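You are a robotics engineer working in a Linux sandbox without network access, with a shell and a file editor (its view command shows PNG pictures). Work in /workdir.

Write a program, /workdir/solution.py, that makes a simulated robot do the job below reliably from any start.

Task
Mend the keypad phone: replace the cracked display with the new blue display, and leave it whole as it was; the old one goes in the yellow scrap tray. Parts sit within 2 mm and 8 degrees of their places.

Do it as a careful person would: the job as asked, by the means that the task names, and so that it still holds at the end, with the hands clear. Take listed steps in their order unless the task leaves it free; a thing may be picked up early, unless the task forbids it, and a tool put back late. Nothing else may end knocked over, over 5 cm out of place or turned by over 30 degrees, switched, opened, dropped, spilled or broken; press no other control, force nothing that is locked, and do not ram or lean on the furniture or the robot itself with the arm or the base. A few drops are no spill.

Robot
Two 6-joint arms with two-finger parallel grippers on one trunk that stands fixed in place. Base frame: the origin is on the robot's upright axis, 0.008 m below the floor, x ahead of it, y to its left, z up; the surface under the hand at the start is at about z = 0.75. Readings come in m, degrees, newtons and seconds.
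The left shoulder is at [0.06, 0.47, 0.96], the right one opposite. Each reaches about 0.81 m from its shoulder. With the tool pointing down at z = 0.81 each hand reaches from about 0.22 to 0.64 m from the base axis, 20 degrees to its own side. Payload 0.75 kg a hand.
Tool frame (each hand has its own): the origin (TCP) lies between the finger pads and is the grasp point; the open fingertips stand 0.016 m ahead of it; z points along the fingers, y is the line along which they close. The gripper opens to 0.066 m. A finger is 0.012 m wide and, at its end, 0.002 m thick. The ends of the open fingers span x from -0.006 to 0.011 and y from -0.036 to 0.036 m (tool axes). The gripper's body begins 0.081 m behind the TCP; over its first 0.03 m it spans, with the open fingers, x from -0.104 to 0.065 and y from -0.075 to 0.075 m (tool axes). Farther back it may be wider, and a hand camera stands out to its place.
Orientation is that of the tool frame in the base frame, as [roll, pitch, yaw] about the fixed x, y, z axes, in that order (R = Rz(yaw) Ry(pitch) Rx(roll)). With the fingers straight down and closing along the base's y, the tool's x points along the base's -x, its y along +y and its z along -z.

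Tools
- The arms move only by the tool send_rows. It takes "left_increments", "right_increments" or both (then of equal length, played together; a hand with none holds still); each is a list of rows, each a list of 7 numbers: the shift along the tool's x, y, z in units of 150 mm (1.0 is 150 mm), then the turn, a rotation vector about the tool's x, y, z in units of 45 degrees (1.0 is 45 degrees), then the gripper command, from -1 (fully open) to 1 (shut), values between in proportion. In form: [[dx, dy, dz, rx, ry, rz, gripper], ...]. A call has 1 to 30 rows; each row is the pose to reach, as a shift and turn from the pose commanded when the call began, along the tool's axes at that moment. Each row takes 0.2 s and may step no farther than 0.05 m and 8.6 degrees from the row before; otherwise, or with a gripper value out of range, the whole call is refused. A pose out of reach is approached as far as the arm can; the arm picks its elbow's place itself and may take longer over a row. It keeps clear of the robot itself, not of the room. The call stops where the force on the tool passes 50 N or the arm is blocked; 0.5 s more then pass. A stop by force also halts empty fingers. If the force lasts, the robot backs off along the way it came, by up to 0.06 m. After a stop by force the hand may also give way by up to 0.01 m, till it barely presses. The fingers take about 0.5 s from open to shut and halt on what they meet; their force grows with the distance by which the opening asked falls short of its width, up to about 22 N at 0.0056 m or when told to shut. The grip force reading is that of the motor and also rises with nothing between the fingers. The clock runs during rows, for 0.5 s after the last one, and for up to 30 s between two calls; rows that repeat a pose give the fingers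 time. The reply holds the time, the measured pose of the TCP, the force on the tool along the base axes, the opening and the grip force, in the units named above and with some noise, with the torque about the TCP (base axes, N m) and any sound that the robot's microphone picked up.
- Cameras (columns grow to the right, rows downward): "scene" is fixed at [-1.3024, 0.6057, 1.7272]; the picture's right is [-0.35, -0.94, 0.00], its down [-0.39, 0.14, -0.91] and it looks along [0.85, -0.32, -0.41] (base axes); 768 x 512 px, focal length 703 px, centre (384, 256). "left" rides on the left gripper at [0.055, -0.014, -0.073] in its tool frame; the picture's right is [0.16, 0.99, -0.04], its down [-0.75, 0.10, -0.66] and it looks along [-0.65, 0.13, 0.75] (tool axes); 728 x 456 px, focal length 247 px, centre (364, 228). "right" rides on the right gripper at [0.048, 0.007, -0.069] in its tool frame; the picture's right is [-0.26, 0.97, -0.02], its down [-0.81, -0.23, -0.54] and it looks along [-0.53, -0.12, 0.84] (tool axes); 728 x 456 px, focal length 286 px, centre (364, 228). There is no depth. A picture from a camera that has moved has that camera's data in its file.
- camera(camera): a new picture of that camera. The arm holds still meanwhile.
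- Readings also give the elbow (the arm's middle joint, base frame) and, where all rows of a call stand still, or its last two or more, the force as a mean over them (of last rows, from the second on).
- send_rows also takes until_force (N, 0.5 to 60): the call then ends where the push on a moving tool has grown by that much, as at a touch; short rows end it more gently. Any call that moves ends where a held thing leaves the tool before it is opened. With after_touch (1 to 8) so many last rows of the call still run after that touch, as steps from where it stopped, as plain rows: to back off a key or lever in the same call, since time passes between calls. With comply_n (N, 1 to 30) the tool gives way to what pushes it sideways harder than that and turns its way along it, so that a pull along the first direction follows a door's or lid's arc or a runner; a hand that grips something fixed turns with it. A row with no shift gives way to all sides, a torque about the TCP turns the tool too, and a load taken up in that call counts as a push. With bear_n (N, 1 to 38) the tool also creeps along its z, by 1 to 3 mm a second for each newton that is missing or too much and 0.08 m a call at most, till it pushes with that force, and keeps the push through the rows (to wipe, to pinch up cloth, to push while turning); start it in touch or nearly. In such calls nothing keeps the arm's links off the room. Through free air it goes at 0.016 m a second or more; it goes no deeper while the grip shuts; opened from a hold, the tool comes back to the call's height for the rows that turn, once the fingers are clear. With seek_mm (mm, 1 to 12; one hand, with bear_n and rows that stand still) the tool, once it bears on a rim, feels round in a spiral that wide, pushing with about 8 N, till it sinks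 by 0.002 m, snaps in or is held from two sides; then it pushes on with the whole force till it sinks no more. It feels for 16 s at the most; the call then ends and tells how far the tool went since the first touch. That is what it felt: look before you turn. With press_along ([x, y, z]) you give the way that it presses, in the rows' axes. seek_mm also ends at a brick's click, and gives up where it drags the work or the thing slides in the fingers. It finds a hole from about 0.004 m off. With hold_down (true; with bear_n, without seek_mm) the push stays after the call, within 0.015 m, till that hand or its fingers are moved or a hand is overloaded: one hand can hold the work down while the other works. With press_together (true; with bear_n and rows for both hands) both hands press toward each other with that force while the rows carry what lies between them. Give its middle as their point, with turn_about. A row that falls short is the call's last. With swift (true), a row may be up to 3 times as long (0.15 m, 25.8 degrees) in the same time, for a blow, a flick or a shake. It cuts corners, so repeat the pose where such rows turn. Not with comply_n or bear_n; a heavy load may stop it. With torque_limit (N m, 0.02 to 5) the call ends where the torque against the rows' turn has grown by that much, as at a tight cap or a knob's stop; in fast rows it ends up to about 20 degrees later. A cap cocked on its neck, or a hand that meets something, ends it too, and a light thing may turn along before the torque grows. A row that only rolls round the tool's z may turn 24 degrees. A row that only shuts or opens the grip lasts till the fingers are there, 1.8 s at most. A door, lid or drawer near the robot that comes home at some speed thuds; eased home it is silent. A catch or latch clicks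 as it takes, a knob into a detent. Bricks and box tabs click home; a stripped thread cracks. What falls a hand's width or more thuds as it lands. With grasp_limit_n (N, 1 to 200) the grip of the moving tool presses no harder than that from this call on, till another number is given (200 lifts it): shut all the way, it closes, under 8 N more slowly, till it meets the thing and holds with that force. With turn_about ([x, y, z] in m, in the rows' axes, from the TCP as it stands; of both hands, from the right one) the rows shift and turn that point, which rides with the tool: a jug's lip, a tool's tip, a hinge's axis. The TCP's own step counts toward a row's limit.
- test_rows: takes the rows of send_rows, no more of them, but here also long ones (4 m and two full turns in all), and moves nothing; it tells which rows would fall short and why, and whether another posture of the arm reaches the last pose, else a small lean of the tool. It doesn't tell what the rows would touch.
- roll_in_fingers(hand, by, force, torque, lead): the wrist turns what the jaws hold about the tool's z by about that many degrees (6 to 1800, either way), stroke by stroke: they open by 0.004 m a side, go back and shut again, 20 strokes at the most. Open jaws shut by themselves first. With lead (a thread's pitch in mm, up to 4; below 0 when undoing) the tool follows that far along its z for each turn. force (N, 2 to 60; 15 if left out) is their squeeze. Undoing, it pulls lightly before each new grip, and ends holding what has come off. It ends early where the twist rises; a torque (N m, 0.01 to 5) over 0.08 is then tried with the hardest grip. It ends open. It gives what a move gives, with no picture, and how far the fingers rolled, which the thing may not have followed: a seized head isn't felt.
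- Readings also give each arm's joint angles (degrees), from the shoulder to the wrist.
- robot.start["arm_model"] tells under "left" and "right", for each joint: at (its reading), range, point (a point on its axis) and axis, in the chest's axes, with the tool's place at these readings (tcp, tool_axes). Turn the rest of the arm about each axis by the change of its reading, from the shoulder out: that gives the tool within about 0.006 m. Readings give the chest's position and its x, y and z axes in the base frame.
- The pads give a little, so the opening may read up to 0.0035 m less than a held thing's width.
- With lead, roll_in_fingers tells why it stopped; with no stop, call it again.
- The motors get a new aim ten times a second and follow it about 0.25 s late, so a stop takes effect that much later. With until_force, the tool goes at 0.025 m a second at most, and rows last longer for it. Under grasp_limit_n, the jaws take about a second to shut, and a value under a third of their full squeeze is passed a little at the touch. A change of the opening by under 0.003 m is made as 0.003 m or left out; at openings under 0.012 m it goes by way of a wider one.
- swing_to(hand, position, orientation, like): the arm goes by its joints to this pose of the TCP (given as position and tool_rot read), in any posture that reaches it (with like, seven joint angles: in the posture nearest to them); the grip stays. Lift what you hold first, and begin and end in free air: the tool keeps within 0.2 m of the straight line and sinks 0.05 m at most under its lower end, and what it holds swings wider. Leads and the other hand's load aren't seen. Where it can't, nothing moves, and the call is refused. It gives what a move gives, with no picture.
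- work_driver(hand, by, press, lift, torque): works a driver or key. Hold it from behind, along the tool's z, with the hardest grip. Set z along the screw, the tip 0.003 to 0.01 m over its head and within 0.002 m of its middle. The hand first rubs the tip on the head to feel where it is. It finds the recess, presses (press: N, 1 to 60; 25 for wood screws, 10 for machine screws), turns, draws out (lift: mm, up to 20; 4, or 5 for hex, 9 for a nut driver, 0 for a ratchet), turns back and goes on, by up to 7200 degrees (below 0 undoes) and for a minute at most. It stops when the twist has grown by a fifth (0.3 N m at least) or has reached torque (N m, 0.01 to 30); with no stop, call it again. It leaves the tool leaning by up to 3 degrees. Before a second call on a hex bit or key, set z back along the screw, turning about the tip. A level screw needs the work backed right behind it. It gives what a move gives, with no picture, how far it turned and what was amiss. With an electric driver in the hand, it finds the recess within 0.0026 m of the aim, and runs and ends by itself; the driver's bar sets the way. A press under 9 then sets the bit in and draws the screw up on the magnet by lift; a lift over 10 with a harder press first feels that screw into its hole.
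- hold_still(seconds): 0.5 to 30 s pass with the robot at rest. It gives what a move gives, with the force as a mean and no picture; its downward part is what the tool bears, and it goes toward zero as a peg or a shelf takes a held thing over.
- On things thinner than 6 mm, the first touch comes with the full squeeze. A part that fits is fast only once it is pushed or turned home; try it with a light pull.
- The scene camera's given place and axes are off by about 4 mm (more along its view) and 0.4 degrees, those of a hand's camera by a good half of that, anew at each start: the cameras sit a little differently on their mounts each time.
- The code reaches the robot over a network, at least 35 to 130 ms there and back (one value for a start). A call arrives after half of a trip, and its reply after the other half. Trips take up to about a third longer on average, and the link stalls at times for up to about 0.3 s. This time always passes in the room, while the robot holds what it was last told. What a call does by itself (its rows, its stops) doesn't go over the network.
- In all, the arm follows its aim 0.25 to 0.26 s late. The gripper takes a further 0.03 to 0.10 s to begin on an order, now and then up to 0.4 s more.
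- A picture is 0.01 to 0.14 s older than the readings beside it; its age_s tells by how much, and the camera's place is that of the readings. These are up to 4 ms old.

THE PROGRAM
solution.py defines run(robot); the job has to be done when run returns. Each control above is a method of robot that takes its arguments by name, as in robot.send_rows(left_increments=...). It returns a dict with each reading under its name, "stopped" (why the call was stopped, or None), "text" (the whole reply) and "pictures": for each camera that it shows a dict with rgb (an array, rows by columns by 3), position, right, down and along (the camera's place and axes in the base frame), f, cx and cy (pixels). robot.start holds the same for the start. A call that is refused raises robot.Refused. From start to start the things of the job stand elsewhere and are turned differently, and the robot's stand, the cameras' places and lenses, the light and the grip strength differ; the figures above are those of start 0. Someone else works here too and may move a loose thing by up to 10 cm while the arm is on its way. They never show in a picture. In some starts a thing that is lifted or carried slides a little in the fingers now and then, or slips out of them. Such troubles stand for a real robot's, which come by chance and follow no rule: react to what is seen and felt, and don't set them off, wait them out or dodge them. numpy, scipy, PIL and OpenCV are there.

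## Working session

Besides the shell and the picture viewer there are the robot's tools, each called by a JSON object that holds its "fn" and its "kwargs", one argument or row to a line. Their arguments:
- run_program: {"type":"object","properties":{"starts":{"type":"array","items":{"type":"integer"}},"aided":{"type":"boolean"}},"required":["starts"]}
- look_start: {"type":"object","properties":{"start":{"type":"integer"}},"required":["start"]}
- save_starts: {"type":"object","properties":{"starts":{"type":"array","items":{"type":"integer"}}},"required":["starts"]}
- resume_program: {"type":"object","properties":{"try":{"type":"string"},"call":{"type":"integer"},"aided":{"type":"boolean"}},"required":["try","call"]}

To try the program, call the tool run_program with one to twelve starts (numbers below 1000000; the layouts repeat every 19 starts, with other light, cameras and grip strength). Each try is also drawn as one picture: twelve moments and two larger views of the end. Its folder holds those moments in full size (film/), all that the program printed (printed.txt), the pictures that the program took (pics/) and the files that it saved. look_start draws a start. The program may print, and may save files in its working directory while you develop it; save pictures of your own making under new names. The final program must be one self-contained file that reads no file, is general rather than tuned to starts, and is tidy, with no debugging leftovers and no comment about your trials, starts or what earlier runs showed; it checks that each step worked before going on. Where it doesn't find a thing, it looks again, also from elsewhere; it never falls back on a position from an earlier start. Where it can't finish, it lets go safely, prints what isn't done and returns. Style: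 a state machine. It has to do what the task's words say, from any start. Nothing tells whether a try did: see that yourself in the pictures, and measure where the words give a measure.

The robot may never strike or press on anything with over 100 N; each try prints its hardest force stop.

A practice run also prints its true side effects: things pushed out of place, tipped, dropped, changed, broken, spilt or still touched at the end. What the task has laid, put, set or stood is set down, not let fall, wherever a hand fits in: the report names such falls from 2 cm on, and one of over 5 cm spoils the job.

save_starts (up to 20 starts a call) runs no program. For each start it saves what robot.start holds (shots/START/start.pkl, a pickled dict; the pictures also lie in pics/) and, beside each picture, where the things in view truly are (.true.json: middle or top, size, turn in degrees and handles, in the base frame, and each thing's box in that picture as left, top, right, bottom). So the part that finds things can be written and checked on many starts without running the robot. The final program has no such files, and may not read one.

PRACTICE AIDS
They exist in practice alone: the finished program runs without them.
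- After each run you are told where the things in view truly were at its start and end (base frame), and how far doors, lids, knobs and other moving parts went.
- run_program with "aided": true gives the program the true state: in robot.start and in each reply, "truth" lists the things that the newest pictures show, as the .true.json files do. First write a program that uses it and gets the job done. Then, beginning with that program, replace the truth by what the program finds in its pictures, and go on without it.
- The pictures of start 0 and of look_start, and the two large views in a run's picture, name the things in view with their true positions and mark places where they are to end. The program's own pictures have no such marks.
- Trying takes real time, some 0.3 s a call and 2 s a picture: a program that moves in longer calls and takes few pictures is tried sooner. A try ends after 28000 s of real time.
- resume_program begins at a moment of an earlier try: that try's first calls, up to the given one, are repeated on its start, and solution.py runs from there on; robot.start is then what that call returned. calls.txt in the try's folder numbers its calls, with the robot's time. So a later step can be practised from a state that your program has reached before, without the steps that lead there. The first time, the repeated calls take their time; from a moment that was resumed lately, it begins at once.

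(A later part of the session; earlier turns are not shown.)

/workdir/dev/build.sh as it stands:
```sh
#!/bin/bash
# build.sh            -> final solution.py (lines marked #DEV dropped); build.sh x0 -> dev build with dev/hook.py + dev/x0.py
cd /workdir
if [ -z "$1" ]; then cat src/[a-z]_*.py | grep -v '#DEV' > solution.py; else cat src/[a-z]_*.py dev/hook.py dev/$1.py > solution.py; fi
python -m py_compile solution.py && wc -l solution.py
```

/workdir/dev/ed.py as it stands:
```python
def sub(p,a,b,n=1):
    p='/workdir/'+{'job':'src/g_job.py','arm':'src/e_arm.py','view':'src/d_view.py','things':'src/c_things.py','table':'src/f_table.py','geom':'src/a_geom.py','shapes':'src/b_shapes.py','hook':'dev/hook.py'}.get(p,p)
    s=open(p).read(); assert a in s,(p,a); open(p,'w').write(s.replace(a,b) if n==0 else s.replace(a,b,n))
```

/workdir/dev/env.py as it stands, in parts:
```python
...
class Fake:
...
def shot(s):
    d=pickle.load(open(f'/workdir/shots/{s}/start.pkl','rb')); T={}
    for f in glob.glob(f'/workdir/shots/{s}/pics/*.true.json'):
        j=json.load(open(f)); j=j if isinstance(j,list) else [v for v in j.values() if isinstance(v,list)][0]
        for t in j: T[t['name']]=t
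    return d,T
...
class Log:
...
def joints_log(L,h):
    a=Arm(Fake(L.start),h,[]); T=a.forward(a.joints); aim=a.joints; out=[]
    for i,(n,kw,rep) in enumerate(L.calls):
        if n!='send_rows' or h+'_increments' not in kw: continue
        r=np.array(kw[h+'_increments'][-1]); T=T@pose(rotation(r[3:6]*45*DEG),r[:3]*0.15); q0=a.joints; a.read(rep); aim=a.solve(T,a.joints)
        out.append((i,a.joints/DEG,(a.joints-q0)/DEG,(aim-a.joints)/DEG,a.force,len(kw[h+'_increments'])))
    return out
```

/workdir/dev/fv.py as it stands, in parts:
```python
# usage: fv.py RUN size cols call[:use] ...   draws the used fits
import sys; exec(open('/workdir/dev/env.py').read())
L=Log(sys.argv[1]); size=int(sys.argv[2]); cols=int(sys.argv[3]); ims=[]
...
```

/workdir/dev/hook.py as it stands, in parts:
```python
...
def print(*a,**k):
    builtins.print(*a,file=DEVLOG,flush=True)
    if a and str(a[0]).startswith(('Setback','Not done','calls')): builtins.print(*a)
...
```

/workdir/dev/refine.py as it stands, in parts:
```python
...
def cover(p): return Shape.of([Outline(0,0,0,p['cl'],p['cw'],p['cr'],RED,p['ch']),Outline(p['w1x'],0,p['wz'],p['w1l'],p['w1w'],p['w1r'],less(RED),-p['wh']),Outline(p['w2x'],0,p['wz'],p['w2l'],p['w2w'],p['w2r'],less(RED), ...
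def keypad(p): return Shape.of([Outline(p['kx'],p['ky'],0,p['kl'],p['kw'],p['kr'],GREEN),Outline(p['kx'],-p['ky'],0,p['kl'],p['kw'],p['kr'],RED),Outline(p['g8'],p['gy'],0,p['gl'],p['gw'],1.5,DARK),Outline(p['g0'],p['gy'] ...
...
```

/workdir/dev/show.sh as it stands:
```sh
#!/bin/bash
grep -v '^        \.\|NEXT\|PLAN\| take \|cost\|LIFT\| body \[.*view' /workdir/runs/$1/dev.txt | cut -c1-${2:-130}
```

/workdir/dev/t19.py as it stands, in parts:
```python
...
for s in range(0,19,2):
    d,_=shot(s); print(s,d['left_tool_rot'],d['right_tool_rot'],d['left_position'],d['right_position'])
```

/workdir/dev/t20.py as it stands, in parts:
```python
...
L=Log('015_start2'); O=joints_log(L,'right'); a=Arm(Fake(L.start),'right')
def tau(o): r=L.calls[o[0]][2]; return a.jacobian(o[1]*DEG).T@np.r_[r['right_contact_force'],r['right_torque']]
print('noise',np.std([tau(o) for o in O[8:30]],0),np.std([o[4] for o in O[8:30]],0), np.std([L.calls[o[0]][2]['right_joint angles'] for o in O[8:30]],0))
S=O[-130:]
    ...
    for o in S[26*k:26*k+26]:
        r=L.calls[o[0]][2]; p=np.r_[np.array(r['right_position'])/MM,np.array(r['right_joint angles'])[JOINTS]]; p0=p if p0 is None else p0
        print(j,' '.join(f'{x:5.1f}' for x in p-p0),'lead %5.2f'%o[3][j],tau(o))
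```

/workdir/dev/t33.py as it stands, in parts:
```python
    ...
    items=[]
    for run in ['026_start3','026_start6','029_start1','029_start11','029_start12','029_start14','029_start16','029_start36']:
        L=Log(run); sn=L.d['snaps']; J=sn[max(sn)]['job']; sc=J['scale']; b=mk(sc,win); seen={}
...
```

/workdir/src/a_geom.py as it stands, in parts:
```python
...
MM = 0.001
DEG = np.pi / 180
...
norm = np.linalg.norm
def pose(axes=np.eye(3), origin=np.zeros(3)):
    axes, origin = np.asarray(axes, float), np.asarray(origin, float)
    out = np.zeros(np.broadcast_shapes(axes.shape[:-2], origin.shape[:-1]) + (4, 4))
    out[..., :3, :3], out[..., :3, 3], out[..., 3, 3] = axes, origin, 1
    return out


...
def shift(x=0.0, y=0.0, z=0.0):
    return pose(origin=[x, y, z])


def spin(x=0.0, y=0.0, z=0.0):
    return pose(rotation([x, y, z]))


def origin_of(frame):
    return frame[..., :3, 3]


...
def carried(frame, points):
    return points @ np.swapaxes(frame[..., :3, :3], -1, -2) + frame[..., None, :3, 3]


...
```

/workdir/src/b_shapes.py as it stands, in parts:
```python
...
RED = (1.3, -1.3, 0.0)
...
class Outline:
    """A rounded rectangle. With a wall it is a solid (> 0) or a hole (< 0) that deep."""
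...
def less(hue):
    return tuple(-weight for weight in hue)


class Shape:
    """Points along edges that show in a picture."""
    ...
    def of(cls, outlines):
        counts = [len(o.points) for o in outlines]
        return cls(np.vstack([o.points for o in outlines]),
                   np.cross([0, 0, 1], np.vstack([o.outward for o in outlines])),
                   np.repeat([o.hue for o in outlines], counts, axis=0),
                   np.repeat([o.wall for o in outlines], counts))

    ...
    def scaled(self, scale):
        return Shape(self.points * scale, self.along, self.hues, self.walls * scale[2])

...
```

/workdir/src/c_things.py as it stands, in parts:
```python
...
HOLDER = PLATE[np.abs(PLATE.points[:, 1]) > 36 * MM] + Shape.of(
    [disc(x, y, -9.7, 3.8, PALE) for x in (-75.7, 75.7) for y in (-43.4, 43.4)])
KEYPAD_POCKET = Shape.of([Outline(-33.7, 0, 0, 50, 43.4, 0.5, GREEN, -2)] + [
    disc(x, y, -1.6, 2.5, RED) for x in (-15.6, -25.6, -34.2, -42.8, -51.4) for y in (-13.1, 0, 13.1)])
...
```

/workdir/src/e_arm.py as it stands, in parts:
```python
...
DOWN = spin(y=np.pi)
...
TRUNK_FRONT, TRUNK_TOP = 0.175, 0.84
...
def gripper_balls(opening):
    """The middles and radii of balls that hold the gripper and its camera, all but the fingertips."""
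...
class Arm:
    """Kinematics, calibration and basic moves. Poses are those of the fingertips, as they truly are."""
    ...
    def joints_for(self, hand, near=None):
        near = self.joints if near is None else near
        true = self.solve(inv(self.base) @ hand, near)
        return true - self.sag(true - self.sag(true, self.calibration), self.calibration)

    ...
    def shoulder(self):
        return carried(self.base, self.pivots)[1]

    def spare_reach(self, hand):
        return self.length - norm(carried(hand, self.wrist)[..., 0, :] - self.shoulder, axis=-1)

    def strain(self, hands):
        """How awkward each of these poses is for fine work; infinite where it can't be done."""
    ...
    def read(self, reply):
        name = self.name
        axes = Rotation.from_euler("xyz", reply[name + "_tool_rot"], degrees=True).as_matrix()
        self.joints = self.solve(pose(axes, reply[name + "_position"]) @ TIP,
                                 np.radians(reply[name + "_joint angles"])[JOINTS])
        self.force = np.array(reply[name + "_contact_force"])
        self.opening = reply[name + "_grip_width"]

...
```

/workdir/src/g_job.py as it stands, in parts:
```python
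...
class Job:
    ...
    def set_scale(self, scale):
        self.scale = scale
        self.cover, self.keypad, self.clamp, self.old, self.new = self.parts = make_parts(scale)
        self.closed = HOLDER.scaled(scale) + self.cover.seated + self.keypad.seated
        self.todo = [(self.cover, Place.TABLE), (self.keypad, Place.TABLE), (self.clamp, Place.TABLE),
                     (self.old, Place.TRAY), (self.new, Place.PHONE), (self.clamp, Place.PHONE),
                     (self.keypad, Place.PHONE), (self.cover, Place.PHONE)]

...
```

```bash
cd /workdir; grep -n 'KEYPAD_POCKET =' src/*; python - <<'EOF'
exec(open('dev/ed.py').read())
sub('things','''KEYPAD_POCKET =''','''CLOSED_CASE = Shape.of([Outline(0, 0, 10, 126, 51.6, 8.8, RED, 11),
                        Outline(25.7, 0, 9.3, 38.2, 35.6, 2.9, less(RED), -0.8),
                        Outline(-32.4, 0, 9.3, 44.7, 38.6, 2.1, less(RED), -0.8)])
KEYPAD_POCKET =''')
sub('job','''HOLDER.scaled(scale) + self.cover.seated + self.keypad.seated''','''(HOLDER + CLOSED_CASE).scaled(scale) + self.keypad.seated''')
exec(open('dev/env.py').read())
L=Log('029_start36')
for i in list(range(71,79))+list(range(109,120)):
    n,kw,r=L.calls[i]
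    if n!='send_rows': continue
    print(i,[(k[:5],len(v)) for k,v in kw.items()],np.array(r['left_position'])*1000,r['left_contact_force'],np.array(r['right_position'])*1000,r['right_contact_force'],r['right_joint angles'],r['text'].split('time_s')[0][:300])
L=Log('029_start14')
for i in list(range(556,564))+list(range(596,606)):
    n,kw,r=L.calls[i]
    if n!='send_rows': continue
    print(i,[(k[:5],len(v)) for k,v in kw.items()],np.array(r['left_position'])*1000,r['left_contact_force'],np.array(r['right_position'])*1000,r['right_contact_force'],r['left_joint angles'],r['text'].split('time_s')[0][:300])
EOF
```

```text
src/c_things.py:4:KEYPAD_POCKET = Shape.of([Outline(-33.7, 0, 0, 50, 43.4, 0.5, GREEN, -2)] + [
71 [('left_', 4)] [421.2  80.5 799.1] [-1.3, -0.2, 1.5] [ 296.3 -350.9 1052.9] [-0.3, 0.4, -1.7] [25.4, -19.1, 0.0, 111.1, 1.8, 86.1, 26.4] 
72 [('right', 4)] [421.2  80.5 799.1] [-0.8, -1.1, 1.9] [ 296.3 -350.9 1052.9] [0.3, 0.4, -0.6] [25.4, -19.1, 0.0, 111.1, 1.8, 86.1, 26.4] 
73 [('right', 17)] [421.3  80.4 799. ] [0.7, -1.5, 0.9] [346.  -47.8 883.5] [-0.9, -0.5, 1.5] [72.1, 27.0, 0.0, 104.9, -76.0, 47.3, 59.2] 
74 [('right', 8)] [421.3  80.4 799. ] [0.4, -1.3, 1.3] [350.4 -47.9 822.6] [-0.3, -0.8, 0.8] [71.6, 35.4, 0.0, 104.9, -84.2, 45.6, 70.8] 
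75 [('right', 6)] [421.3  80.4 799. ] [1.4, -1.5, 1.7] [351.1  -6.4 814.6] [-0.4, -4.0, 2.0] [73.2, 41.7, 0.0, 93.3, -77.5, 47.8, 63.0] 
76 [('right', 6)] [421.3  80.4 799. ] [0.5, -1.3, 2.7] [351.   40.1 812.7] [-1.9, -5.5, 1.2] [74.7, 48.4, 0.0, 79.5, -70.9, 50.9, 54.3] 
77 [('right', 6)] [421.3  80.4 799. ] [0.7, -1.9, 2.7] [350.3  79.7 809.4] [-1.6, -5.5, 1.1] [75.9, 55.6, 0.0, 65.2, -65.4, 54.5, 46.4] 
78 [('right', 1)] [421.3  80.4 799. ] [1.6, -1.3, 3.0] [350.5  80.2 809.9] [-1.6, -4.1, 1.7] [75.9, 55.6, 0.0, 65.2, -65.7, 54.5, 46.6] 
109 [('right', 1)] [421.5  80.3 802. ] [3.4, -1.8, -2.0] [350.1  80.4 798.3] [2.5, 6.0, -3.4] [75.9, 56.9, 0.0, 64.8, -66.0, 54.0, 46.9] 
110 [('right', 1)] [421.6  80.4 802.2] [2.1, -2.4, -1.4] [350.1  80.5 799. ] [2.2, 6.0, -4.0] [75.9, 56.9, 0.0, 64.9, -66.0, 54.0, 46.9] 
111 [('right', 2)] [421.7  79.6 804.2] [1.4, -1.9, -0.3] [349.9  79.8 804.7] [1.6, 6.2, -4.0] [75.9, 56.2, 0.0, 64.9, -65.3, 54.4, 46.2] 
112 [('right', 5)] [418.6  70.5 818.1] [0.1, -4.8, 7.0] [345.5  54.8 821.8] [7.8, 20.1, -4.8] [75.6, 48.3, 0.0, 78.5, -72.4, 49.9, 54.4] 
113 [('right', 6)] [404.6  53.6 820.4] [-3.0, -9.6, 0.3] [330.3  17.1 822.9] [1.9, 17.3, -3.5] [75.9, 41.5, 0.0, 92.4, -78.8, 47.0, 63.5] 
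114 [('right', 6)] [388.3  31.2 826.1] [-2.7, -22.3, 3.5] [315.8 -10.1 832.2] [2.9, 27.8, -6.4] [76.2, 35.2, 0.0, 103.4, -85.9, 44.2, 71.6] 
115 [('right', 8)] [423.7  75.9 817.7] [-0.4, -0.3, 0.2] [350.8 -50.9 882.6] [1.0, 2.8, -2.6] [71.5, 27.2, 0.0, 104.7, -75.8, 47.5, 58.8] 
116 [('right', 3)] [423.7  75.9 817.7] [0.1, -1.0, 0.7] [349.7 -52.6 914.1] [1.2, 0.7, -3.6] [71.5, 23.0, 0.0, 104.1, -71.5, 48.7, 52.5] 
117 [('right', 17)] [423.7  75.9 817.7] [0.4, -0.7, 0.5] [ 299.5 -350.9 1052.4] [2.6, 1.0, 0.3] [24.9, -18.5, 0.0, 110.7, 2.1, 86.0, 25.6] 
118 [('left_', 1)] [422.8  76.9 817.6] [-3.3, 2.5, 1.0] [ 299.4 -350.8 1052.4] [2.9, 1.2, 0.1] [24.9, -18.5, 0.0, 110.7, 2.1, 86.0, 25.6] 
556 [('right', 4)] [295.  359.6 983. ] [1.7, -1.3, 0.0] [ 382.7 -126.1  757.4] [-0.6, -2.2, 4.6] [26.1, -16.7, 0.0, 122.5, -1.3, 74.1, 28.6] 
557 [('left_', 4)] [295.  359.6 983. ] [0.8, -0.3, -0.4] [ 382.7 -126.1  757.4] [-1.8, -1.6, 4.7] [26.1, -16.7, 0.0, 122.5, -1.3, 74.1, 28.6] 
558 [('left_', 22)] [316.1  13.9 849. ] [-1.9, 2.3, 1.3] [ 382.8 -126.1  757.4] [-1.7, -0.8, 4.9] [69.1, 26.5, 0.0, 113.4, -107.8, 23.8, 59.0] 
559 [('left_', 7)] [318.4  12.  789.4] [-1.2, 2.8, 1.1] [ 382.7 -126.1  757.4] [-1.0, -1.7, 5.2] [68.6, 35.9, 0.0, 112.4, -126.2, 27.1, 78.4] 
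560 [('left_', 6)] [320.7 -31.5 784. ] [-0.9, 3.6, 1.7] [ 382.7 -126.1  757.4] [-1.7, -2.1, 4.9] [70.7, 41.3, 0.0, 101.3, -111.4, 25.7, 64.4] 
561 [('left_', 6)] [320.5 -75.1 780.8] [-0.9, 3.4, 1.9] [ 382.7 -126.1  757.4] [-1.4, -1.4, 4.3] [72.6, 46.8, 0.0, 89.6, -96.5, 25.4, 49.4] 
562 [('left_', 5)] [ 321.3 -112.5  777.3] [-1.2, 4.8, 1.9] [ 382.8 -126.1  757.4] [-2.3, -0.8, 5.3] [73.9, 52.6, 0.0, 77.5, -81.8, 26.9, 34.3] 
563 [('left_', 1)] [ 320.6 -113.7  777.9] [-1.1, 4.1, 2.0] [ 382.8 -126.1  757.4] [-1.7, -1.7, 4.6] [74.0, 52.7, 0.0, 77.1, -81.0, 27.1, 33.5] 
596 [('right', 1)] [ 319.9 -115.2  758.5] [-1.0, 0.6, 15.5] [ 383.1 -125.5  759.8] [0.3, 1.0, -2.6] [74.1, 55.4, 0.0, 76.2, -85.3, 26.7, 37.2] 
597 [('right', 1)] [ 319.9 -115.2  758.5] [-0.5, 1.1, 15.8] [ 383.2 -125.4  760.2] [1.7, 2.4, -2.6] [74.1, 55.4, 0.0, 76.2, -85.3, 26.7, 37.2] 
598 [('left_', 2)] [ 319.7 -114.8  761.6] [0.2, -2.8, -3.2] [ 383.2 -125.3  760.3] [2.4, 1.8, -2.5] [74.2, 55.0, 0.0, 76.1, -83.4, 27.0, 36.1] 
599 [('left_', 1)] [ 319.6 -114.9  763.1] [1.9, -5.1, -4.6] [ 383.1 -125.4  760.8] [1.8, 1.9, -2.4] [74.2, 54.8, 0.0, 76.1, -83.1, 27.0, 36.0] 
600 [('left_', 3)] [ 320.  -112.3  769.7] [2.2, -6.7, -6.7] [ 383.2 -123.5  764.1] [1.3, 2.7, 1.2] [74.1, 53.6, 0.0, 76.7, -80.7, 27.4, 33.7] 
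601 [('left_', 5)] [309.9 -84.7 785. ] [2.0, -10.6, -5.9] [ 375.3 -109.7  769.3] [-0.3, 7.8, 0.6] [73.8, 46.8, 0.0, 88.8, -96.6, 25.4, 49.4] 
602 [('left_', 6)] [295.4 -56.9 796.4] [3.5, -26.7, -8.0] [360.3 -83.8 778.7] [-2.6, 22.0, 3.5] [73.8, 41.0, 0.0, 99.7, -112.5, 25.4, 65.2] 
603 [('left_', 6)] [287.4 -28.7 811.8] [9.1, -43.7, -11.1] [352.6 -63.9 791. ] [-1.1, 33.9, 7.9] [73.0, 35.4, 0.0, 109.3, -127.4, 27.0, 78.1] 
604 [('left_', 7)] [290.3 -16.  822.8] [-1.4, 2.1, 1.7] [355.2 -68.  789.5] [-0.4, 1.6, -1.5] [72.4, 32.1, 0.0, 110.9, -119.8, 24.7, 68.2] 
605 [('right', 1)] [287.9 -18.1 823.2] [-0.2, 2.0, 2.7] [347.4 -59.8 783.8] [0.3, -0.3, 1.8] [72.7, 32.2, 0.0, 110.9, -121.0, 24.9, 69.1] 
```

```bash
cd /workdir
cat dev/t25.py; dev/show.sh 029_start11 150 | head -20; cat dev/resume.py dev/xr.py
```

```text
from env import *
for s in range(19):
    d,T=shot(s); t=T['red front cover']; arms=[Arm(Fake(d),h,[]) for h in('left','right')]
    top=shift(*t['centre'][:2],t['foot_top_z'][1])@spin(z=(t['yaw']+90)*DEG); arms.sort(key=lambda a:norm(a.shoulder-origin_of(top))); m,h=arms
    k=max(t['size'])/0.126
    lean=min(range(-24,25,4),key=lambda l:m.strain(top@shift(0.01,0,-0.005)@spin(y=-l*DEG)@DOWN)+(l/10)**2)
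    m.joints=m.joints_for(top@shift(0.01,0,-0.005)@spin(y=-lean*DEG)@DOWN); m.opening=0.052*k
    h.joints=h.joints_for(shift(0.30, 0.75 * h.shoulder[1], 1.04) @ DOWN)
    t0=time.time(); print(s,end=' ')
    try: h.way_beside(m,origin_of(top@shift(-0.044*k)))
    except Setback as e: print(e)
print(time.time()-t0)
#0 FIND_PHONE front cover
#1 CALIBRATE front cover
    left res 0.24 8 scale [93.25 93.25 77.22] phone [510.9  -93.34 697.46]
    right res 0.17 8 scale [93. 93. 78.] phone [ 510.79 -115.08  698.3 ]
#37 SURVEY front cover
    tray [525.71  66.29 685.54] 86
      glass 0.08 -0.02 match 0.78 new display
      glass 0.15 0.03 match 0.57 new display
      glass 0.01 0.56 match 0.73 new display
      glass 0.01 0.34 match 0.75 new display
      glass 0.01 -1.00 match 0.58 new display
      glass 0.20 0.08 match 0.71 new display
#49 GRIP front cover
    was [-0.1 -0.1 -0.6 | 0.0 0.1 -0.1]
    width 48.3 for 48.4 [-0.4 -0.1 0.3 | -0.2 0.2 -0.1]
#63 BRACE front cover
Setback: there is no room for the left hand beside the other
#63 RECOVER front cover
#68 GRIP front cover
    was [-0.1 -0.1 -0.6 | 0.1 0.0 -0.0]
# resume.py RUN CALL [xN] : dev build that restores the Job at that call; dev/xN.py may define exp(J,state)
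import sys,pickle,zlib,base64,os
d=pickle.load(open(f'/workdir/runs/{sys.argv[1]}/log.pkl','rb')); c=int(sys.argv[2])
blob=base64.b64encode(zlib.compress(pickle.dumps((d['calls'][0][2],c,d['snaps'][c])))).decode()
body=open(f'/workdir/dev/{sys.argv[3]}.py').read() if len(sys.argv)>3 else 'def exp(J,s): J.run()\n'
open('/workdir/dev/xr.py','w').write(body+f'BLOB={blob!r}\ndef main(robot): exp(*restore(BLOB))\n'); os.system('/workdir/dev/build.sh xr')
def exp(J,s):
    a=J.arm; p=J.part; J.travel(p.frame@J.grasp,0.035)
    def zs(): a.look(); return np.array([REC.T[n]['centre'][2] for n in('keypad phone body',{J.cover:'red front cover',J.clamp:'steel display clamp'}[p])])/MM
    def tq(): return REC.calls[-1][2].get(a.name+'_torque')
    z0=zs()
    def grab(x=0):
        a.set_fingers(J.width+0.014); G=shift(x=x*MM)@p.grasp(0,np.pi-tilt_of(J.grasp))
        a.aim_at(p.frame@G); a.settle(0.008,0.6*MM,3)
        a.creep(0,5); a.sounds.clear(); a.set_fingers(0); a.aim_at(a.hand)
    for mode,amount,down in TRIALS:
        if mode=='poke':
            a.set_fingers(J.width+0.014); a.go(shift(z=0.02)@a.hand); a.set_fingers(0)
            a.aim_at(p.frame@shift(*(np.array(amount)*J.scale[:2]*MM))@DOWN); a.settle(0.006,0.8*MM,3); a.sounds.clear()
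            a.creep(-0.005,down); print(mode,amount,a.sounds,a.force,fmt(gap(a.goal,a.hand))); popped=list(a.sounds); a.creep(0.008,5); a.go(shift(z=0.012)@a.hand)
            if not popped: continue
            grab()
        elif mode=='end':
            grab(amount); F=[]
            for e in np.arange(0,16,0.7):
                a.steer(a.on_line(0,1)+e*a.give)
                if a.sounds: break
                F=a.force
            print(mode,amount,a.sounds,e,F)
        else:
            grab(); q0=a.joints; Jc=a.jacobian(q0); R=p.frame[:3,:3]; F=None
            if a.sounds: print('   at shutting',a.sounds)
            for k in np.linspace(0,1,11):
                W=np.zeros(6); W[mode]=amount*k; W[2]-=down; W=np.r_[R@W[:3],R@W[3:]]; t=Jc.T@W
                a.steer(q0-a.droop+np.clip(3*t/STIFFNESS,-PLAY,PLAY)+t/STIFFNESS)
                if a.sounds: break
                F=(a.force,tq())
            print(mode,amount,down,'k %.1f'%k,a.sounds,F,fmt(gap(a.goal,a.hand)))
            a.steer(a.on_line(0,0))
            if not a.sounds: continue
        a.sounds.clear()
        if a.height<0.003: a.creep(0.0035,20)
        print('    lifted',a.sounds,zs()-z0)
        a.sounds.clear(); a.creep(-0.003,FORCE); print('    pressed',a.sounds,fmt(gap(a.goal,a.hand)),a.force); a.steer(a.on_line(a.height,-0.5))
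FORCE=12
TRIALS=[('poke',(57,0),30),('poke',(0,22),30),(1,20,10),(0,20,10),(3,1.0,10),(1,-20,10),(3,-1.0,10),('end',45,0),('end',-45,0),('end',0,0),(3,1.0,2),(1,20,2)]
BLOB='eJztXHlgTFf7nkkmS2sJKepDiaWathJZiMR2hpSLFLFWLWWS3JiZTmYmMxNJLM2oRtBbVa6lqNrXVlF7cUc/1E7FFhpGrCFIQomKzO/cbdY7k4nvJ6Lu88cs57znOe95zvue5crQi2YHnBFQmIAHYj5anUqtRhPwPphIh6bp8CG7PQQCnSwJHaltHxASHPKmAk3UjVSrtDKdTKVsHzAsJDi8TUREK7KubRvqPSoiMnwEbadTqRQjNSodtAttFxUc1iogKCQYGpFfohibeJVSJ4nXjUxUaeJRaBgUGhxC2bWjrc1UmuQUlOowhOotlHoNY6pHa2TqkamyBJ2UcjOibRRdnihTjkY1LHlIcChdLFfJlLoAiXK0AoXjGta2bXCbVgHhoWSfFH9EaHA4+RF2EhlJFkALtitUEadKpRwJbRcZRlqFRUVCw9Dg0MhwOCqNbLTUTiJSGDiW8JAQyj6qbUgka2clURApSyRlGQVfqW+sGYdKlAC0pG0tbHYq0RPDVnOoRFc4ykSX2+kUFkZ6FtrOrFNku+AwRqd2EWQBtIhge7MSKooWoE1oGKlTWFg7qFO8FNXqAqx0CgphZj4khJ7dqIiQUNZOkkZ5MCzUemAjWjEjDbUvYEtHjMAxbzp+cUTAAKthE8X4CDwQAWeDN+4LOzwEAeseZpXuaL4MAfdKY3vUK/RBGXN2pihzcSINhLgaTgGWjD8KcQzF/B3jmmpDFNLdI8QNu8YoVs0qyClj1lcEfDX2CrK+zjgE4PQHFPOzC3kcARsunZpyXN0Bq+0Q9bByx/ck5jOV1nNKjyXmV2YIgPlg7lzcZyXtKcuBiAezVTF0CYpZpQUt5YETXYr9z2kRkF3H32uXEEpZXNQlYJihAYrVtM0O2j5Xvezcm52SESI7YqzfjDm7oPSKh02aBqWa7W20NySm074QBUcpyc0lKPYWR7rQ4hcxAwCHmA+EkR4JilW3Th5b9S3TsIYdbi37XLKS398xnaz093dMKnoCIuiAQMShDhMwiBmiZQIGsFURrEfVrPKNVvRQvawPPar3QogLn7UF4+9+h4AHK8amKZpJoaK2eUfZ69nuiAYReXcaRQfBGdjRfOnCVHJ2LflH2lL0hfbqsB9Q29C1t0OdaMvYoSjmpdOkQEWhHbkdiZSSJBTHainR1IA4RQoakCDTqhWSdJjT8ahSp6EnC+RINRsC9i1EiD9b5qedfvYQATfoYaOYSCsby1gtYazAioneLXJbN0SAjk0oz3RJKo4Y+jLLg0gnU+jwGAH2ZqJKRcaFeuRYmuNG71NFa57ehB/GHNwcNaQWmgLdlH6IVU+VynRowOdoulqSgEuDKOMLQTUHi+rPQogtbIc3vh0e+Pfv36LS1pTBMt0u+RdPLsLYYqYLfKmc+03fyx1QaShiGEJ7Iw2LEUjD6d6ZZQPcgANZsOIq23ttut8AtVSlRAPiVAnprAsXHx/PgdwIsbXbksOGSf6wKemSbhfrwupacXBIaxGwu3WDH/eMOYQAPVmwptSZC5SuUgcB/DRoQkCiBqZdQLxqDKpx4YCtBhV2gO7XQQO/eI0k/nPoBBsijAO5lL9ahNj2ZidymYENoeTNTl5nHXAeFuVNAjMQxgEvLfRAjWOeMFzoYLn8wyYyAhBmVQ2HTar33Akjk+16J5ucv9Lq0D3Syciw1tKqJRo0AL7o4MRKNObgMsf8SejD8MBHkLzRT76hLfNZ8k1koCq+RsBWMrZ67kTAlFlkvP1D9TJIbD+u63cyG2/vV2COcXNwpaMKhSo1gBpegE5jkZZjfJTEnVgXfoP9R8+eiIDNzx7AER5BwGxaY+uBcrpAZUGCeW7jNBKtNkAnTUmKC1Cm6FgHzneZ2i7mwGoEnKKn1CG6aZqhVh+mb+9HdkI58KnBYW7rUFPv4EBdiwYoqgyQJEjUOkuM/0UO0vtdBPxJurOq0BwjrBuL6YhGwDQY4TB8ETCLzvxy3bCNcR8FKklUoObxXycnOHoOQpj1zafm/CO243PrKSa4I7NBe5ympifAoWPzBNylo4vtuA61+Ko1qnhUq1VpbCPRSIcVAk5O8ofLV6zDLCxnvaNHD49YaqsU5xi+ealgZGS8eCtRlqZLYbJBa+tELrXUpsAjB51KDumwl52bIwlDyRrbdHB0whKLtDflxWIOu/WcpSPshcVibXKlVatSUY19HOayC9gZckX4+78OcYizJ0mMkib9eeOw9m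gqDTSSBJnKdhqukB40WIyA0xRv8xcQCyjmq5bFk3GgxckzAlx3USVKffQ1H2qwesqUJHV6MDwIatDgpBSFTibRkEsXVn2kBoWnQy08Z8Tr8Fk45kVZ4piPMoE2mQV3/kw8WhiHZ+H98cAYYYxnJi6dgnkl6NLVKNnEIzESnzqFrvXEhB3xPn369DJBUC8xAh0eNzW6/vG1J84MLigktv0puOTxRh5Yru705rllTwEOqzEv6siGS7Ok08jepJh1XzhsfTWigWFYQA5xOGzfxmDlXYI9LFGtRQmqVKWLxi12lGY9vHiRKIo/OiLm4B+g0XhJ2KCQAoLuWqJQKUe7aL3B8yYWeDcfRHTc3X9O07PEyHkf18V6XaJbCxNxRJz5lFrwMY/4NPgtjTk2ecSnw29q5puXZDR16WI3ohR2zLYz5dwNUi11pwug1pCozQfHnCIW7gvYoJEWuqlfgSGqea9x2WBcnfXIlbH3wM6e1T0+zJpMuKdf4BfYjs9vgiNLum198OwoEXGsQ58/v7sG3NPvsrHarDVfXgWxpfW15/wPE7HfzFX6T7pFdS1dj4g1M1i9SPXGGKzVU+jt1JtD794pmIi8Zbkt3pi+jevJe2cDzbTp14qbLAXbG2fe6bfdXfHWdf5k2EbiNAEHPbws+h7ocLkvHMNM4JZ49+6Q0ueDwsxDA/euPgka3cmDsXzFTfF+f7vlAK9lRrCUVP70QUA6UrDotlm85F+tQ68c8VYy4qVgb0g0SSOTVAmogpRQmk3q6CFh7vIxv1AnOXj/NdjdTMR9liDUHspe/+CFzMQYx8yjl28oJ7zLoezlyIAambbMB+rSYxjKMvbTW0rN/bAfqFKxufdEsRWDE14xUzpS78oWeqkmr53mK9x6dpu6xCzyxGpmP+SutvGwvOoDOdSFBu7G9alnKAg4ylw/qepT9HYCN+UPQgaFScbDTbm3vF7jvmPo6rP9/nPcZ6QaAWtnLvMa0LI+Ag7TuwVTDcinCh4IWPdJ53URY+FVYGfyJdnPXffBQYokaTLzNdVBXfMTGJroNtl3wwsIyGMe/dgMwrG17RhdtybyyCAZ/j60ixlxNL6oCxzN6VYdFxUYmNYDR61N+L0Etm49aVyv5u0RovcEokfGkZl0deYW7e1fRy9BCKzmnsvLwQ0E3DcF97i1qjEco7dWIUugL+NTacALrC6euXScpRRthICfhMuU0DN4nzLNbaEb8C2KvUE9RbG+yBMMKwLizmnJqULAV9QTGyXtRgJ7YDDbMf7QY2RszaVmPhRNkW4i8+wx/XiDOUuJQ7fQdxVLfg06whyz9jARJR4gJN/7w1YLKQlR6ZOqnVlyD6FAYJ9WhCWtFs8IMtZoiHJXc6eVk+pD5DO0iKsIcQGGTrvNS+GNoyklOF19jnlwSZyZVc146dRUmFa/bMv3e6Khq3NXbqnm995vCJH9/meLGvrOR8BB5uhFV2NfBLaolgarQ7/dL5qoQsCWR88gfU84wmqWETqmBbBOKuI8vG1rNjSFVwh4HH6wtXuFkqqc1qBg3Kay/Ukj4M2vXqH3N9vhWE6S95QFK5nW10fBG+HHsDW12MC7vqSN6HYvrC5dPeOtNeR6gxAaKmxbW4WrvA49Qjah5PXo71CWlOlN5/TfDWWJfAdmqB4hvqRTBZXXt6hiTiRCfYRU9w3L6Z6qTqb9sDwRI5IXGlMePWtGV0+fdO3d9Tc4PUtJSYlpS59zdRIdimOigV1iuuGYp1wVR50GRHBnoxIaE4nhR5zd3Sfj8o+E5MMs6twwGYeLoxRW4NJMuILESxQSDTzKSr+zPcxKZzseZaN910ZGfLu66C6ALP1x8sAtUaAutvDD63+/5vtTAWDfBZm7L9yYks8cAOjHQ5iXmLzFwaP2ZBzzZp6byYdBh2OEsMQrXiFJUjMFHrDAU6Vg6z3Jr0o0lfkqIs2pGyEeSJdASjOTmcHc1txKB7XUqRJUpHbmhtAvFF4I4HusQhIP5fYa2KXrx93gVcCaVAU/yNXkSzJ8sdR5uKjztK6Ds9i/y6dWrCKbWq/YHn37WHdqS5xhQyx0USfgrIOhkCSRKekAkXeDL6SkZPDYlHhRzxM5JlpEuktOtT76mlC44fh9MCh885hn1XYBNl2PDJwYMX7nRbacYO3Y+k7hXSMHztlivtXYohCsH6zu1SzpBuCut9jRIaWTxMGADMS8xfQneQw5ij7wJdq30YYHwXON1+nYdRhK71j/TCoJUkKtb3TjuW50XWP9Xbvz2sGn0B2rDJM7VCZTiTtUJpPRDSqI8qwoI1M5A/CjrUx6N6hMpjJ3qFyP02SB0Q0qV65ZGznt04bKaZ8mOxjcoOKeAqGDEZdrTRytHPvkoDKZSt2hciDjpHIYADeV3QCcUdlOlDMqmx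jydGpkPVHAhZW5T1dUlgG4pGLVcE3FJlTVpMrgqCptYkflw0VgMFu5oCqxzKsLKr05UyxUZfZ8JZbGZiojVWQ9Ur3ZykxVRvEVWkVYoUUeOyqBYKLN2Ok2RnsqCxfVi8mUYQ5TP4aqzDrwaaqSDDMVVQ8cqWATPWBTlqLypEzNQyxjqGBjg5nKxwAoZsBaGWkqg6CJhaqolIsKkG9+ZioTMHJQeVJvvmYqU5kdVSkTleYUpNbHQjsqA01lWRwg1WOTEyo9a0SqmFECqOY2VD7WaxtU8YFpElVipiphQsloTeVX2MSWSk9TlVlTFWYIKSofe6pCayofA02VYU3lZ7LynaQSUFQhZiomYiwyCKkAIak89WYqVmmDDZUnSRXpQFVqTaVnmjlQGa2oWKltqISstUBgpSJFZaTkKmNbm31nVaSSs5ROYyNLpben0pPeGiiXzVSlDlR+Rj+qgwwrKoMDVWcBm+x0xBj8LFNo8aqQpKpFUpEMntDUPIUWKi+Sqove00wF9XKkiiWp6pAFFBXpYZoDlZ8evkw0slQZ0ENPgz2VsARSeQBRBhN8JFVjxsg8IdTMCicVsqdAkkrITiE7t9TyUSgA86ypmjhSQQ0FwpMsFWkqLOSm8tUzVH4UlZ6TiiooNLJUpXZUJQwVWdDEwFIZ7KhMeooqhFyaygyQl6Qqs6OCOgIqCuCn6t6QhaIqtKdiAsqP9GrUFzQVG8nWRgxVWc0An1KKCjCRbHtSowuuxAlMRSSVp2WptUIhTdUkwO8mQXlV6oSqCey2RACXTMorIwdVCSVrmcDQyEA9DfEzcVEZaSqB8KgnVc9GssmOS0g510iQUUgFnZ6DCvYFaEYfksqTzUKTHa4yA2WoDFxUDEpZKnoKnRz6ymivMxgZmnBbmfyYGLOiIjj7JKkKLVSFXIQGeyqBF4eVAxXnMavUnopbDoPJjsqZHrZU3Gcohoryxmj5yElFrURlHOnhjIrTMQcqLseMDlQc81nCQeXomMBCZTBb2TtmtFBZX2lsHSvhpLK3snLDmsrWL4NVS6dUJe5Q2Sxqeisr8vtj1kpv1RImsdmIOm+xvRptqSJtqOBh8amVUyyVp96WSkDNk+3MOlIJKK315VJBMqN1S4cBGgW2oPKl0K7A+jkB9c+aDg/YJvRuJZxMPZeSWT2Xki+FQnE9mBo/03E1e6EQuI1KdauqgheqQuCVqhB4oSoEXqgKgReqQuCVqhh4oXjw4MGDBw8ePHjw4MGDBw8ePHjw4MGDBw8ePHjw4MGDBw8ePHjw4MGDBw8ePHjw4PFvBf/30u5DQP45/st24sVBCOG+dTlK/Lt/tCAUVkiscn7DUY5Wz6NjBSbyheO5tHIiiSsln/OHMhUJ+hcOYcXccfm7M2daPf/Pr6qSUibHmSsnzlz9To9LkH/zL9WE5QQax48azSLYK+JC1n8Fyl2/uMUihbCSxJWi/yKQgeXSwKlY5aGSBlCVwGtVAfBSVQC8VO6D16oC4KWqAHip3AevVQXAS1UBvGZSVegpnz1eL62Ewgo+6LPFKynV8472f9TqFfwv4IQWPGfj5+35lZPKWqv/NVAqin+BVJUn2b9Hqxcv1qsl1cvVyh2xXrwTboPXyn28XK3KF6sSfHAbL1mrV+p/Qn3ZWpUjVqW44CZcSVUFtKoUD9zFy9fKpViV44GbqAJauRCrkhxwE1Vaq0rq311UBa2cilVZ/buJqiCVM60qrX/3UCXCyolYlde9e6giWnGKVYndu4UqrFUl9u4eqopWr8RfpVUVrRzEqtTO3UQVkcr139xWKbx8rV7Bv6F9eVqZXjmtGLwEqcr5mQAPG/BSVQC8Vu6Dl6oC4LWqAHipKgBeKvfBa+U+eKl48ODBg8frDH4fdB/8+cp98Hcc98Ffnt0G/1TGXfBPkd3Gq/cvOS8Nr8K/plYN2CvFi+UUHFLxanGCWyleLQ44l4oXyxaulOLVskZ5SvFqsXBHKV4tEu4qxctVIaVea7UqrNRrK9fzKfUaqvX8Qr1uermWAdfhcTocE+k0knRcmiWdFiPIxKVYFt4fD4wRxohiRJNxKT41Wi+9fahkVWcD8PpAOuz33fcJlqDpk3/25X15mS0HrB1b//if+PTq8ZsBd/eFIHnW94eHCW84qbfYkY5iXnEqiSbBpZ83lk33x0MLQNO0OjnF3S6Z/fzsQKvTv3TPYcsBa8fWZw7oveBszT8JZ/1vaf/+qqD27vo5WiPRql36ydib+/MZXie85colHZ3x2pcw9rvs7Ijpq3Yf+FKe5GQc9n6myhJ0UlweIxQI5H3gS7Rvw5yin29dWAXwydBlGBdSVInLVbAK8xqgk+hQWBbbpX8MnoVjvlpUFyeJ/1yLxwhS5Ci0GYEHTsAxr0SNJAl1Ofroa0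LhhuP3waDwzWOeVdtlHt2RgRMjxu+8yJYTrB1b3ym8a+TAOVucztLGy3G/69e7N0vaCbj8T+j08/j56FK/tBaPcpz6+U6HM79fP77ZqZ97N9YecWvti/ezVeyU+Ut9c536eaB++vKV72916ufV1cdLhuIv3s/dH3c4klbTuZ8BN43SqFbO/Rxcp90xbFrF/JT/Bl+0qLwrfJuAB8q70e+YSElGL/UVE0nSUC1HJHvHeNIjmuGsp67Ny9rvuHueCGh2wl+UftfsmbNy2Sdtev0yrgDMadPnWkG982CqSvjsZ81JomNBH+ns6+cJoyJh2Laxd8GFtxcsf7+NBPQMW5Q2+a0ZRHjf9u/M9tIQC70SOuaX3SeovPZWy8aodK4d3944806/7evB+ZFj+jaud4k4OGbPjw1a3wX25fNTFy5tvuMeuBrRwDAs4BBIpHCBeJxiXFh7xQOwrPmO0qyH50Dvr2r0/QU/Qzxtrz4+5VQx+O09v2pbVuaCz3b2rO7xYTZRPfmnry9Ki0FatRaBX2C5IJxCNrEpWLlMuItZkLwVsiSZE8c9aMdHPSwu+K6rytfAvIsngAN/nHrzGfFo2LQubbEHIOqH/ku7X14CluXtjPrigq/Y3r54at+8vv2fEfv6H8o6NFfoUE85IhqLalRcbmRSToRMjLsbXHd+Dlj36FJw14PZQDtrUru4ISWg1RKfE9GBErD6aYf8Hh3+BvJas0+quuTQoxNpUK3O9S47ud1MT9N9Ys+iiffPN00m9oVpaoq/n05oPmo5dqs4FyTcFUxemasm/Fs2rX/BdB94fhjZ6ElRMhFX9H3bNztkE7oetT7ZtnQ6WHB+Wvf8DcnE2rZXDgkhX69qDw/riu+6uXulamScfgrZ4Kkv6Lkj5IMtUkJgqB3+R+N/Oi9s8odwZMYRJvoUqHK03bZS2rnXmm/jrzLbSrV4iUIWp5HoZColRz9+tMhpNddnHG5zRE3oCM3Pa2tMBOu732jofXI80eNgWHbxvLmgaFB0p76e34FjxsNp77y3iDAM0X769v4xxMPvnxpKr6LgWXqd0huiLkSHFeH4ys3JxNycN+o2yx4Asrsor4/vKAf3siJO5f2IEPs25fSOjo8mSv5ZHLZTNJiZrDiJ1vUmxormWlSLuP/fdrTYcpVMyZ0xTKh23/l5S7xGLnh7XP0tw4NPEAM6DiXqThaKgyS/Pl5ZPJ/odGtYvT3TisEt3PMH/7WXGFqtKkWZoMVHkNu5ShPPpYQn3UF9ekXwFh87SuIhmP89iXyayEelRpUy5WgcARsunZpyXN0B85TIklz46znn1zhZ+1yA/DC09oMGJ4nu3fsFnf1OKBY22og3jFhAiEdM7pc4vhhcuXscT77M+CsarZGpcYQopMXBvBI0KhXXCYzthZVxa4r4apzXVPC3ZJtn8jyFeYehvw83TwbTi0qiwPtgokSVSke+w0RByffRsjHku1cSVM11hsumrKvusTmb+Otk5LGY2jeJzimN1acvXSUib+V1Fi5fDb5B9m6rp7kHnmXuCx+z4BixLfWj7x8JDxOLP5h3f8LhLLA65A3fNWA02Lqi57OgW9cIyV7FqJNRt8C8VhOH7z/ibIe0CxpfuBDJElLgWKxzdGy92O4z1YfoHE2RI8y+WEhakF/kRZy7e7l7IdF60ZfGFoNug72b2iavDs4za+qsvOOhwNIngXnEoti02/Ext8EOadbYsNNrQdcdO9AvBt4GOTeGi+a1zgN3lQdnGyf0Jqo/Hbun1ZZMELk7Ny+uJkakD/5bsr/sPjVWeUk5TrP7XWxpfe05/0tg7Ykzgwus9kG2nN0H4WaWVS/nAGiF/idvyNvZgNwVuxQVg6srFuwL2HAKPHx2Oi2/5V6wy8u/DjhQDNQjfY7/p99Z8Ghu7qyszLVgYP/3Fk/dUAw8KIOz4N4dQ1TzXuvAE7/8bb94FtFOm5w4XZl7oNzbg9MJJoHqrqsdubrgHjA9rlF3ym9XgHZYq4VowyImkT4GYb0/a9RrZglY1mTYqTun7tHjqsFJacmOAepmnWfD/WrvUuOF39omgPO1EqOmvPEVIfZuhvy39AzwG9ip9buN4kHT3poWbeH+91F41OnzdTCwB1/RaE6tn8DWnBVx+xt8BXbmT/lrki8Gnn19c8xZeCqa+U1yl40T77m1/8nrcDpptfnVjS4RPISb308tHsbWqkV8dbHXlKnM5idvCBtbJ1Ve7jBDNLvxyZtwUrP73fXNGcFfg56ga96Oi0cu9yTwd9Wbjn/+ATj4y8Mln2KrQJelUf907DeOaH3kxP4ZSRgxQT33Tv3Y0WD1zwvzmwXd6twi4uTi8A56YmujG+dHRUpAaM/tn8/fNAIoCk5mN04OBJ20NXrcGdoTLF818HGzCeHgr/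W6Fh+v7kc73rKcqVmXml6jJ0yq7i2fZoY+wC0LzYUrujkHJAChy8Faxo6tHmX6WtT8rMLpAwDBpTtYRPCnbi1c8iCXITlJcKjB0Ba5QN8uu743cYT45lD83vQeQvGBNe1Xnfb9kQge1aTpD/eKwerif/57/qO/aMo2HuS9VR7BycxucbQTIjG9tT0h6PcdtHKdYFPz7ibv7NLFXcGfrgmalQuuHkrd+O13R4kSH4WfXz+hWF89aEX+wDXEwM+wlqcLi8E74l9n6D7LpV3sRnbAbm3y7i47YAWryL4m7w0p+8j7UK99qddY6rVfOTFx8USOT0juaXB8eI0nk+rlEzPudJo176aRWLw99erM6ytAtjHnVIr4HvjN86dnb4n/BB9qFmzzSP8DDBfFXIleOZNoO63tMfHywUT2fs30W9euEPuLPh6emnUbLJ78JCxKs829mBhil3G7BwknjT91gNnGUlKy8OD/A4qUic0='
def main(robot): exp(*restore(BLOB))
```

```bash
cd /workdir; cat > dev/t34.py <<'EOF'
from env import *
for s in map(int,sys.argv[1:]):
    d,T=shot(s); t=T['red front cover']; arms=[Arm(Fake(d),h,[]) for h in('left','right')]
    top=shift(*t['centre'][:2],t['foot_top_z'][1])@spin(z=(t['yaw']+90)*DEG); arms.sort(key=lambda a:norm(a.shoulder-origin_of(top))); other,self=arms
    k=max(t['size'])/0.126
    lean=min(range(-24,25,4),key=lambda l:other.strain(top@shift(0.01,0,-0.005)@spin(y=-l*DEG)@DOWN)+(l/10)**2)
    other.joints=other.joints_for(top@shift(0.01,0,-0.005)@spin(y=-lean*DEG)@DOWN); other.opening=0.052*k
    self.joints=self.joints_for(shift(0.30, 0.75 * self.shoulder[1], 1.04) @ DOWN)
    point=origin_of(top@shift(-0.044*k))
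    angles = list(itertools.product(range(-120, 121, 10), range(-65, -24, 5), range(-40, 41, 10)))
    ends = pose(Rotation.from_euler("ZYZ", angles, degrees=True).as_matrix(), point) @ DOWN
    stops = np.array([(0, 130, 30), (0, 85, 25), (0, 40, 22), (0, 0, 20), (0, 0, 0)]) * MM
    ways = pose(origin=stops * [1, np.sign(self.shoulder[1]), 1]) @ ends[:, None]
    (mine, radii), (theirs, their_radii) = gripper_balls(0.008), gripper_balls(other.opening)
    mine, theirs = carried(ways, mine), carried(other.hand, theirs)
    R=(np.array([(norm(mine[..., None, :] - theirs, axis=-1) - their_radii).min(-1),
                    np.maximum(mine[..., 0] - TRUNK_FRONT, mine[..., 2] - TRUNK_TOP),
                    mine[..., 2] - point[2] + 10 * MM]) - radii).min((2, 3))
    room = np.minimum(R.min(0), self.spare_reach(ends) - 15 * MM)
    n=0; print(s,origin_of(top),t['yaw'],lean)
    for index in np.argsort(-room)[:np.sum(room > -0.02)]:
        joints = self.joints_for(ends[index])
        free = np.abs(joints - self.limits.mean(1)) < np.diff(self.limits)[:, 0] / 2 - 2 * DEG
        if free.all() and abs(joints[3]) < 150*DEG and joints[4] > 18 * DEG:
            print('    brace', angles[index], R[:,index]/MM, '%.0f'%(self.spare_reach(ends[index])/MM), joints / DEG); n+=1
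            if n==2: break
EOF
cd dev; time python t34.py `seq 0 18`
```

```text
0 [ 0.381 -0.06   0.781] -88.0 0
    brace (0, -50, 20) [ 9.146 18.775  9.144] 62 [ 77.843  57.087  63.291 -57.696  62.292 127.722]
    brace (-10, -50, 20) [ 9.268 23.13   9.144] 88 [ 76.894  52.065  73.893 -63.96   51.58  128.184]
1 [0.475 0.073 0.771] -89.0 8
    brace (30, -50, 10) [ 0.289 89.958  7.416] 88 [ 63.527  53.223  73.769 -72.936  26.24   84.134]
    brace (20, -55, 20) [ 0.517 69.754  0.281] 76 [ 66.858  56.94   69.253 -77.477  37.726  85.75 ]
2 [ 0.385 -0.028  0.702] -97.0 4
    brace (-40, -50, -10) [ 4.117 18.644  7.416] 169 [  67.61    51.021   98.996 -126.86    26.328  138.463]
    brace (-30, -50, 0) [3.517 4.092 6.834] 154 [  70.682   52.545   94.794 -105.84    31.243  137.254]
3 [ 0.437 -0.087  0.709] -96.0 0
    brace (-40, -50, -20) [ 6.336 70.912  9.144] 97 [ 64.727  58.822  77.019 -98.957  18.931  95.926]
    brace (-30, -50, -20) [ 6.318 56.36   9.144] 83 [ 67.478  61.047  71.789 -82.795  28.017  88.07 ]
4 [0.471 0.094 0.779] -87.0 4
    brace (20, -50, 0) [ 5.424 77.033  6.834] 54 [ 66.9    58.882  59.954 -60.884  39.78   88.537]
    brace (10, -50, 0) [ 5.337 70.467  6.834] 31 [ 68.648  64.478  48.302 -56.118  51.951  89.067]
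5 [ 0.419 -0.11   0.785] -92.0 0
    brace (-20, -50, 20) [ 9.303 27.13   9.144] 58 [ 72.716  57.319  61.94  -61.219  44.021 112.779]
    brace (-10, -50, 20) [ 9.228 27.13   9.144] 34 [ 74.252  63.079  49.978 -56.197  56.079 112.909]
6 [0.362 0.094 0.687] -88.0 0
    brace (50, -50, 20) [ 6.208 14.356  9.144] 121 [  70.241   58.186   84.976 -125.502   19.006  120.34 ]
    brace (50, -55, 40) [5.683 7.87  7.394] 127 [  70.87    59.371   86.831 -137.271   25.507  112.49 ]
7 [ 0.472 -0.082  0.724] -89.0 4
    brace (-30, -50, -10) [ 3.659 91.846  7.416] 72 [ 63.815  61.263  67.45  -76.248  26.037  88.045]
    brace (-40, -55, -30) [ 3.248 98.669  3.299] 92 [  61.636   59.584   75.147 -112.88    19.167   96.867]
8 [ 0.41  -0.07   0.746] -93.0 0
    brace (-20, -50, 20) [ 8.783 14.987  9.144] 95 [ 72.247  54.854  76.393 -73.907  39.034 129.299]
    brace (-10, -50, -20) [8.509 8.421 9.144] 70 [ 74.025  59.217  66.736 -64.784  49.535  86.874]
9 [0.427 0.032 0.73 ] -86.0 4
    brace (20, -50, 0) [ 4.375 35.168  6.834] 121 [ 68.564  52.998  84.901 -84.485  35.214 119.313]
    brace (40, -50, 10) [ 4.329 60.443  7.416] 153 [  62.913   49.031   94.531 -121.846   20.554  128.737]
10 [0.415 0.055 0.759] -92.0 4
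    brace (0, -50, 0) [7.247 8.733 6.834] 56 [ 74.441  60.565  60.838 -59.044  59.309 106.958]
    brace (-10, -50, 0) [ 7.249 10.945  6.834] 28 [ 74.96   67.444  46.305 -53.611  71.303 105.663]
11 [ 0.506 -0.104  0.705] -89.0 8
12 [0.379 0.061 0.693] -87.0 0
    brace (40, -50, 20) [ 6.725 11.702  9.144] 137 [  70.229   55.644   89.731 -114.846   25.148  117.608]
    brace (50, -50, 20) [ 6.631 29.642  9.144] 148 [  66.896   54.431   92.99  -140.55    20.52   133.402]
13 [ 0.496 -0.11   0.764] -95.0 4
    brace (-20, -50, 0) [  5.58  101.788   6.834] 30 [ 65.192  66.537  47.141 -55.552  41.195  80.528]
    brace (-30, -50, 0) [  5.235 112.51    6.834] 47 [ 62.959  61.936  56.807 -58.498  29.24   77.51 ]
14 [ 0.369 -0.12   0.745] -95.0 0
    brace (-50, -55, -40) [7.604 9.777 7.394] 119 [  71.582   53.216   84.448 -120.26    20.438   94.657]
    brace (-40, -45, -20) [ 4.372  6.901 17.831] 90 [ 73.068  54.348  74.333 -64.681  25.257  67.078]
15 [ 0.461 -0.13   0.781] -95.0 0
    brace (-30, -50, -20) [10.019 73.336  9.144] 47 [ 67.551  60.315  56.553 -57.302  33.696  58.633]
    brace (-30, -50, 20) [ 9.75  73.336  9.144] 48 [ 67.377  60.012  57.184 -57.661  33.359  98.973]
16 [0.435 0.079 0.684] -90.0 4
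    brace (20, -50, 0) [ 5.122 41.674  6.834] 63 [ 69.91   67.086  64.022 -74.673  37.388 108.301]
    brace (40, -50, 10) [ 4.933 66.948  7.416] 96 [  64.91    61.806   76.663 -106.131   19.615  113.647]
17 [0.409 0.082 0.785] -87.0 0
    brace (30, -50, 20) [ 9.319 27.13   9.144] 108 [ 70.964  48.342  80.829 -75.107  31.292  81.841]
    brace (0, -50, -20) [10.268 27.13   9.144] 39 [ 75.621  61.9    52.373 -55.584  64.007 120.795]
18 [ 0.391 -0.098  0.769] -96.0 0
    brace (0, -50, -20) [ 9.204 11.13   9.144] 26 [ 77.554  67.231  44.659 -54.385  66.879  79.768]
    brace (-20, -50, 20) [ 9.282 11.13   9.144] 79 [ 75.111  55.01   70.426 -66.718  43.116 122.12 ]
real	0m2.022s
user	0m2.064s
sys	0m0.147s
```

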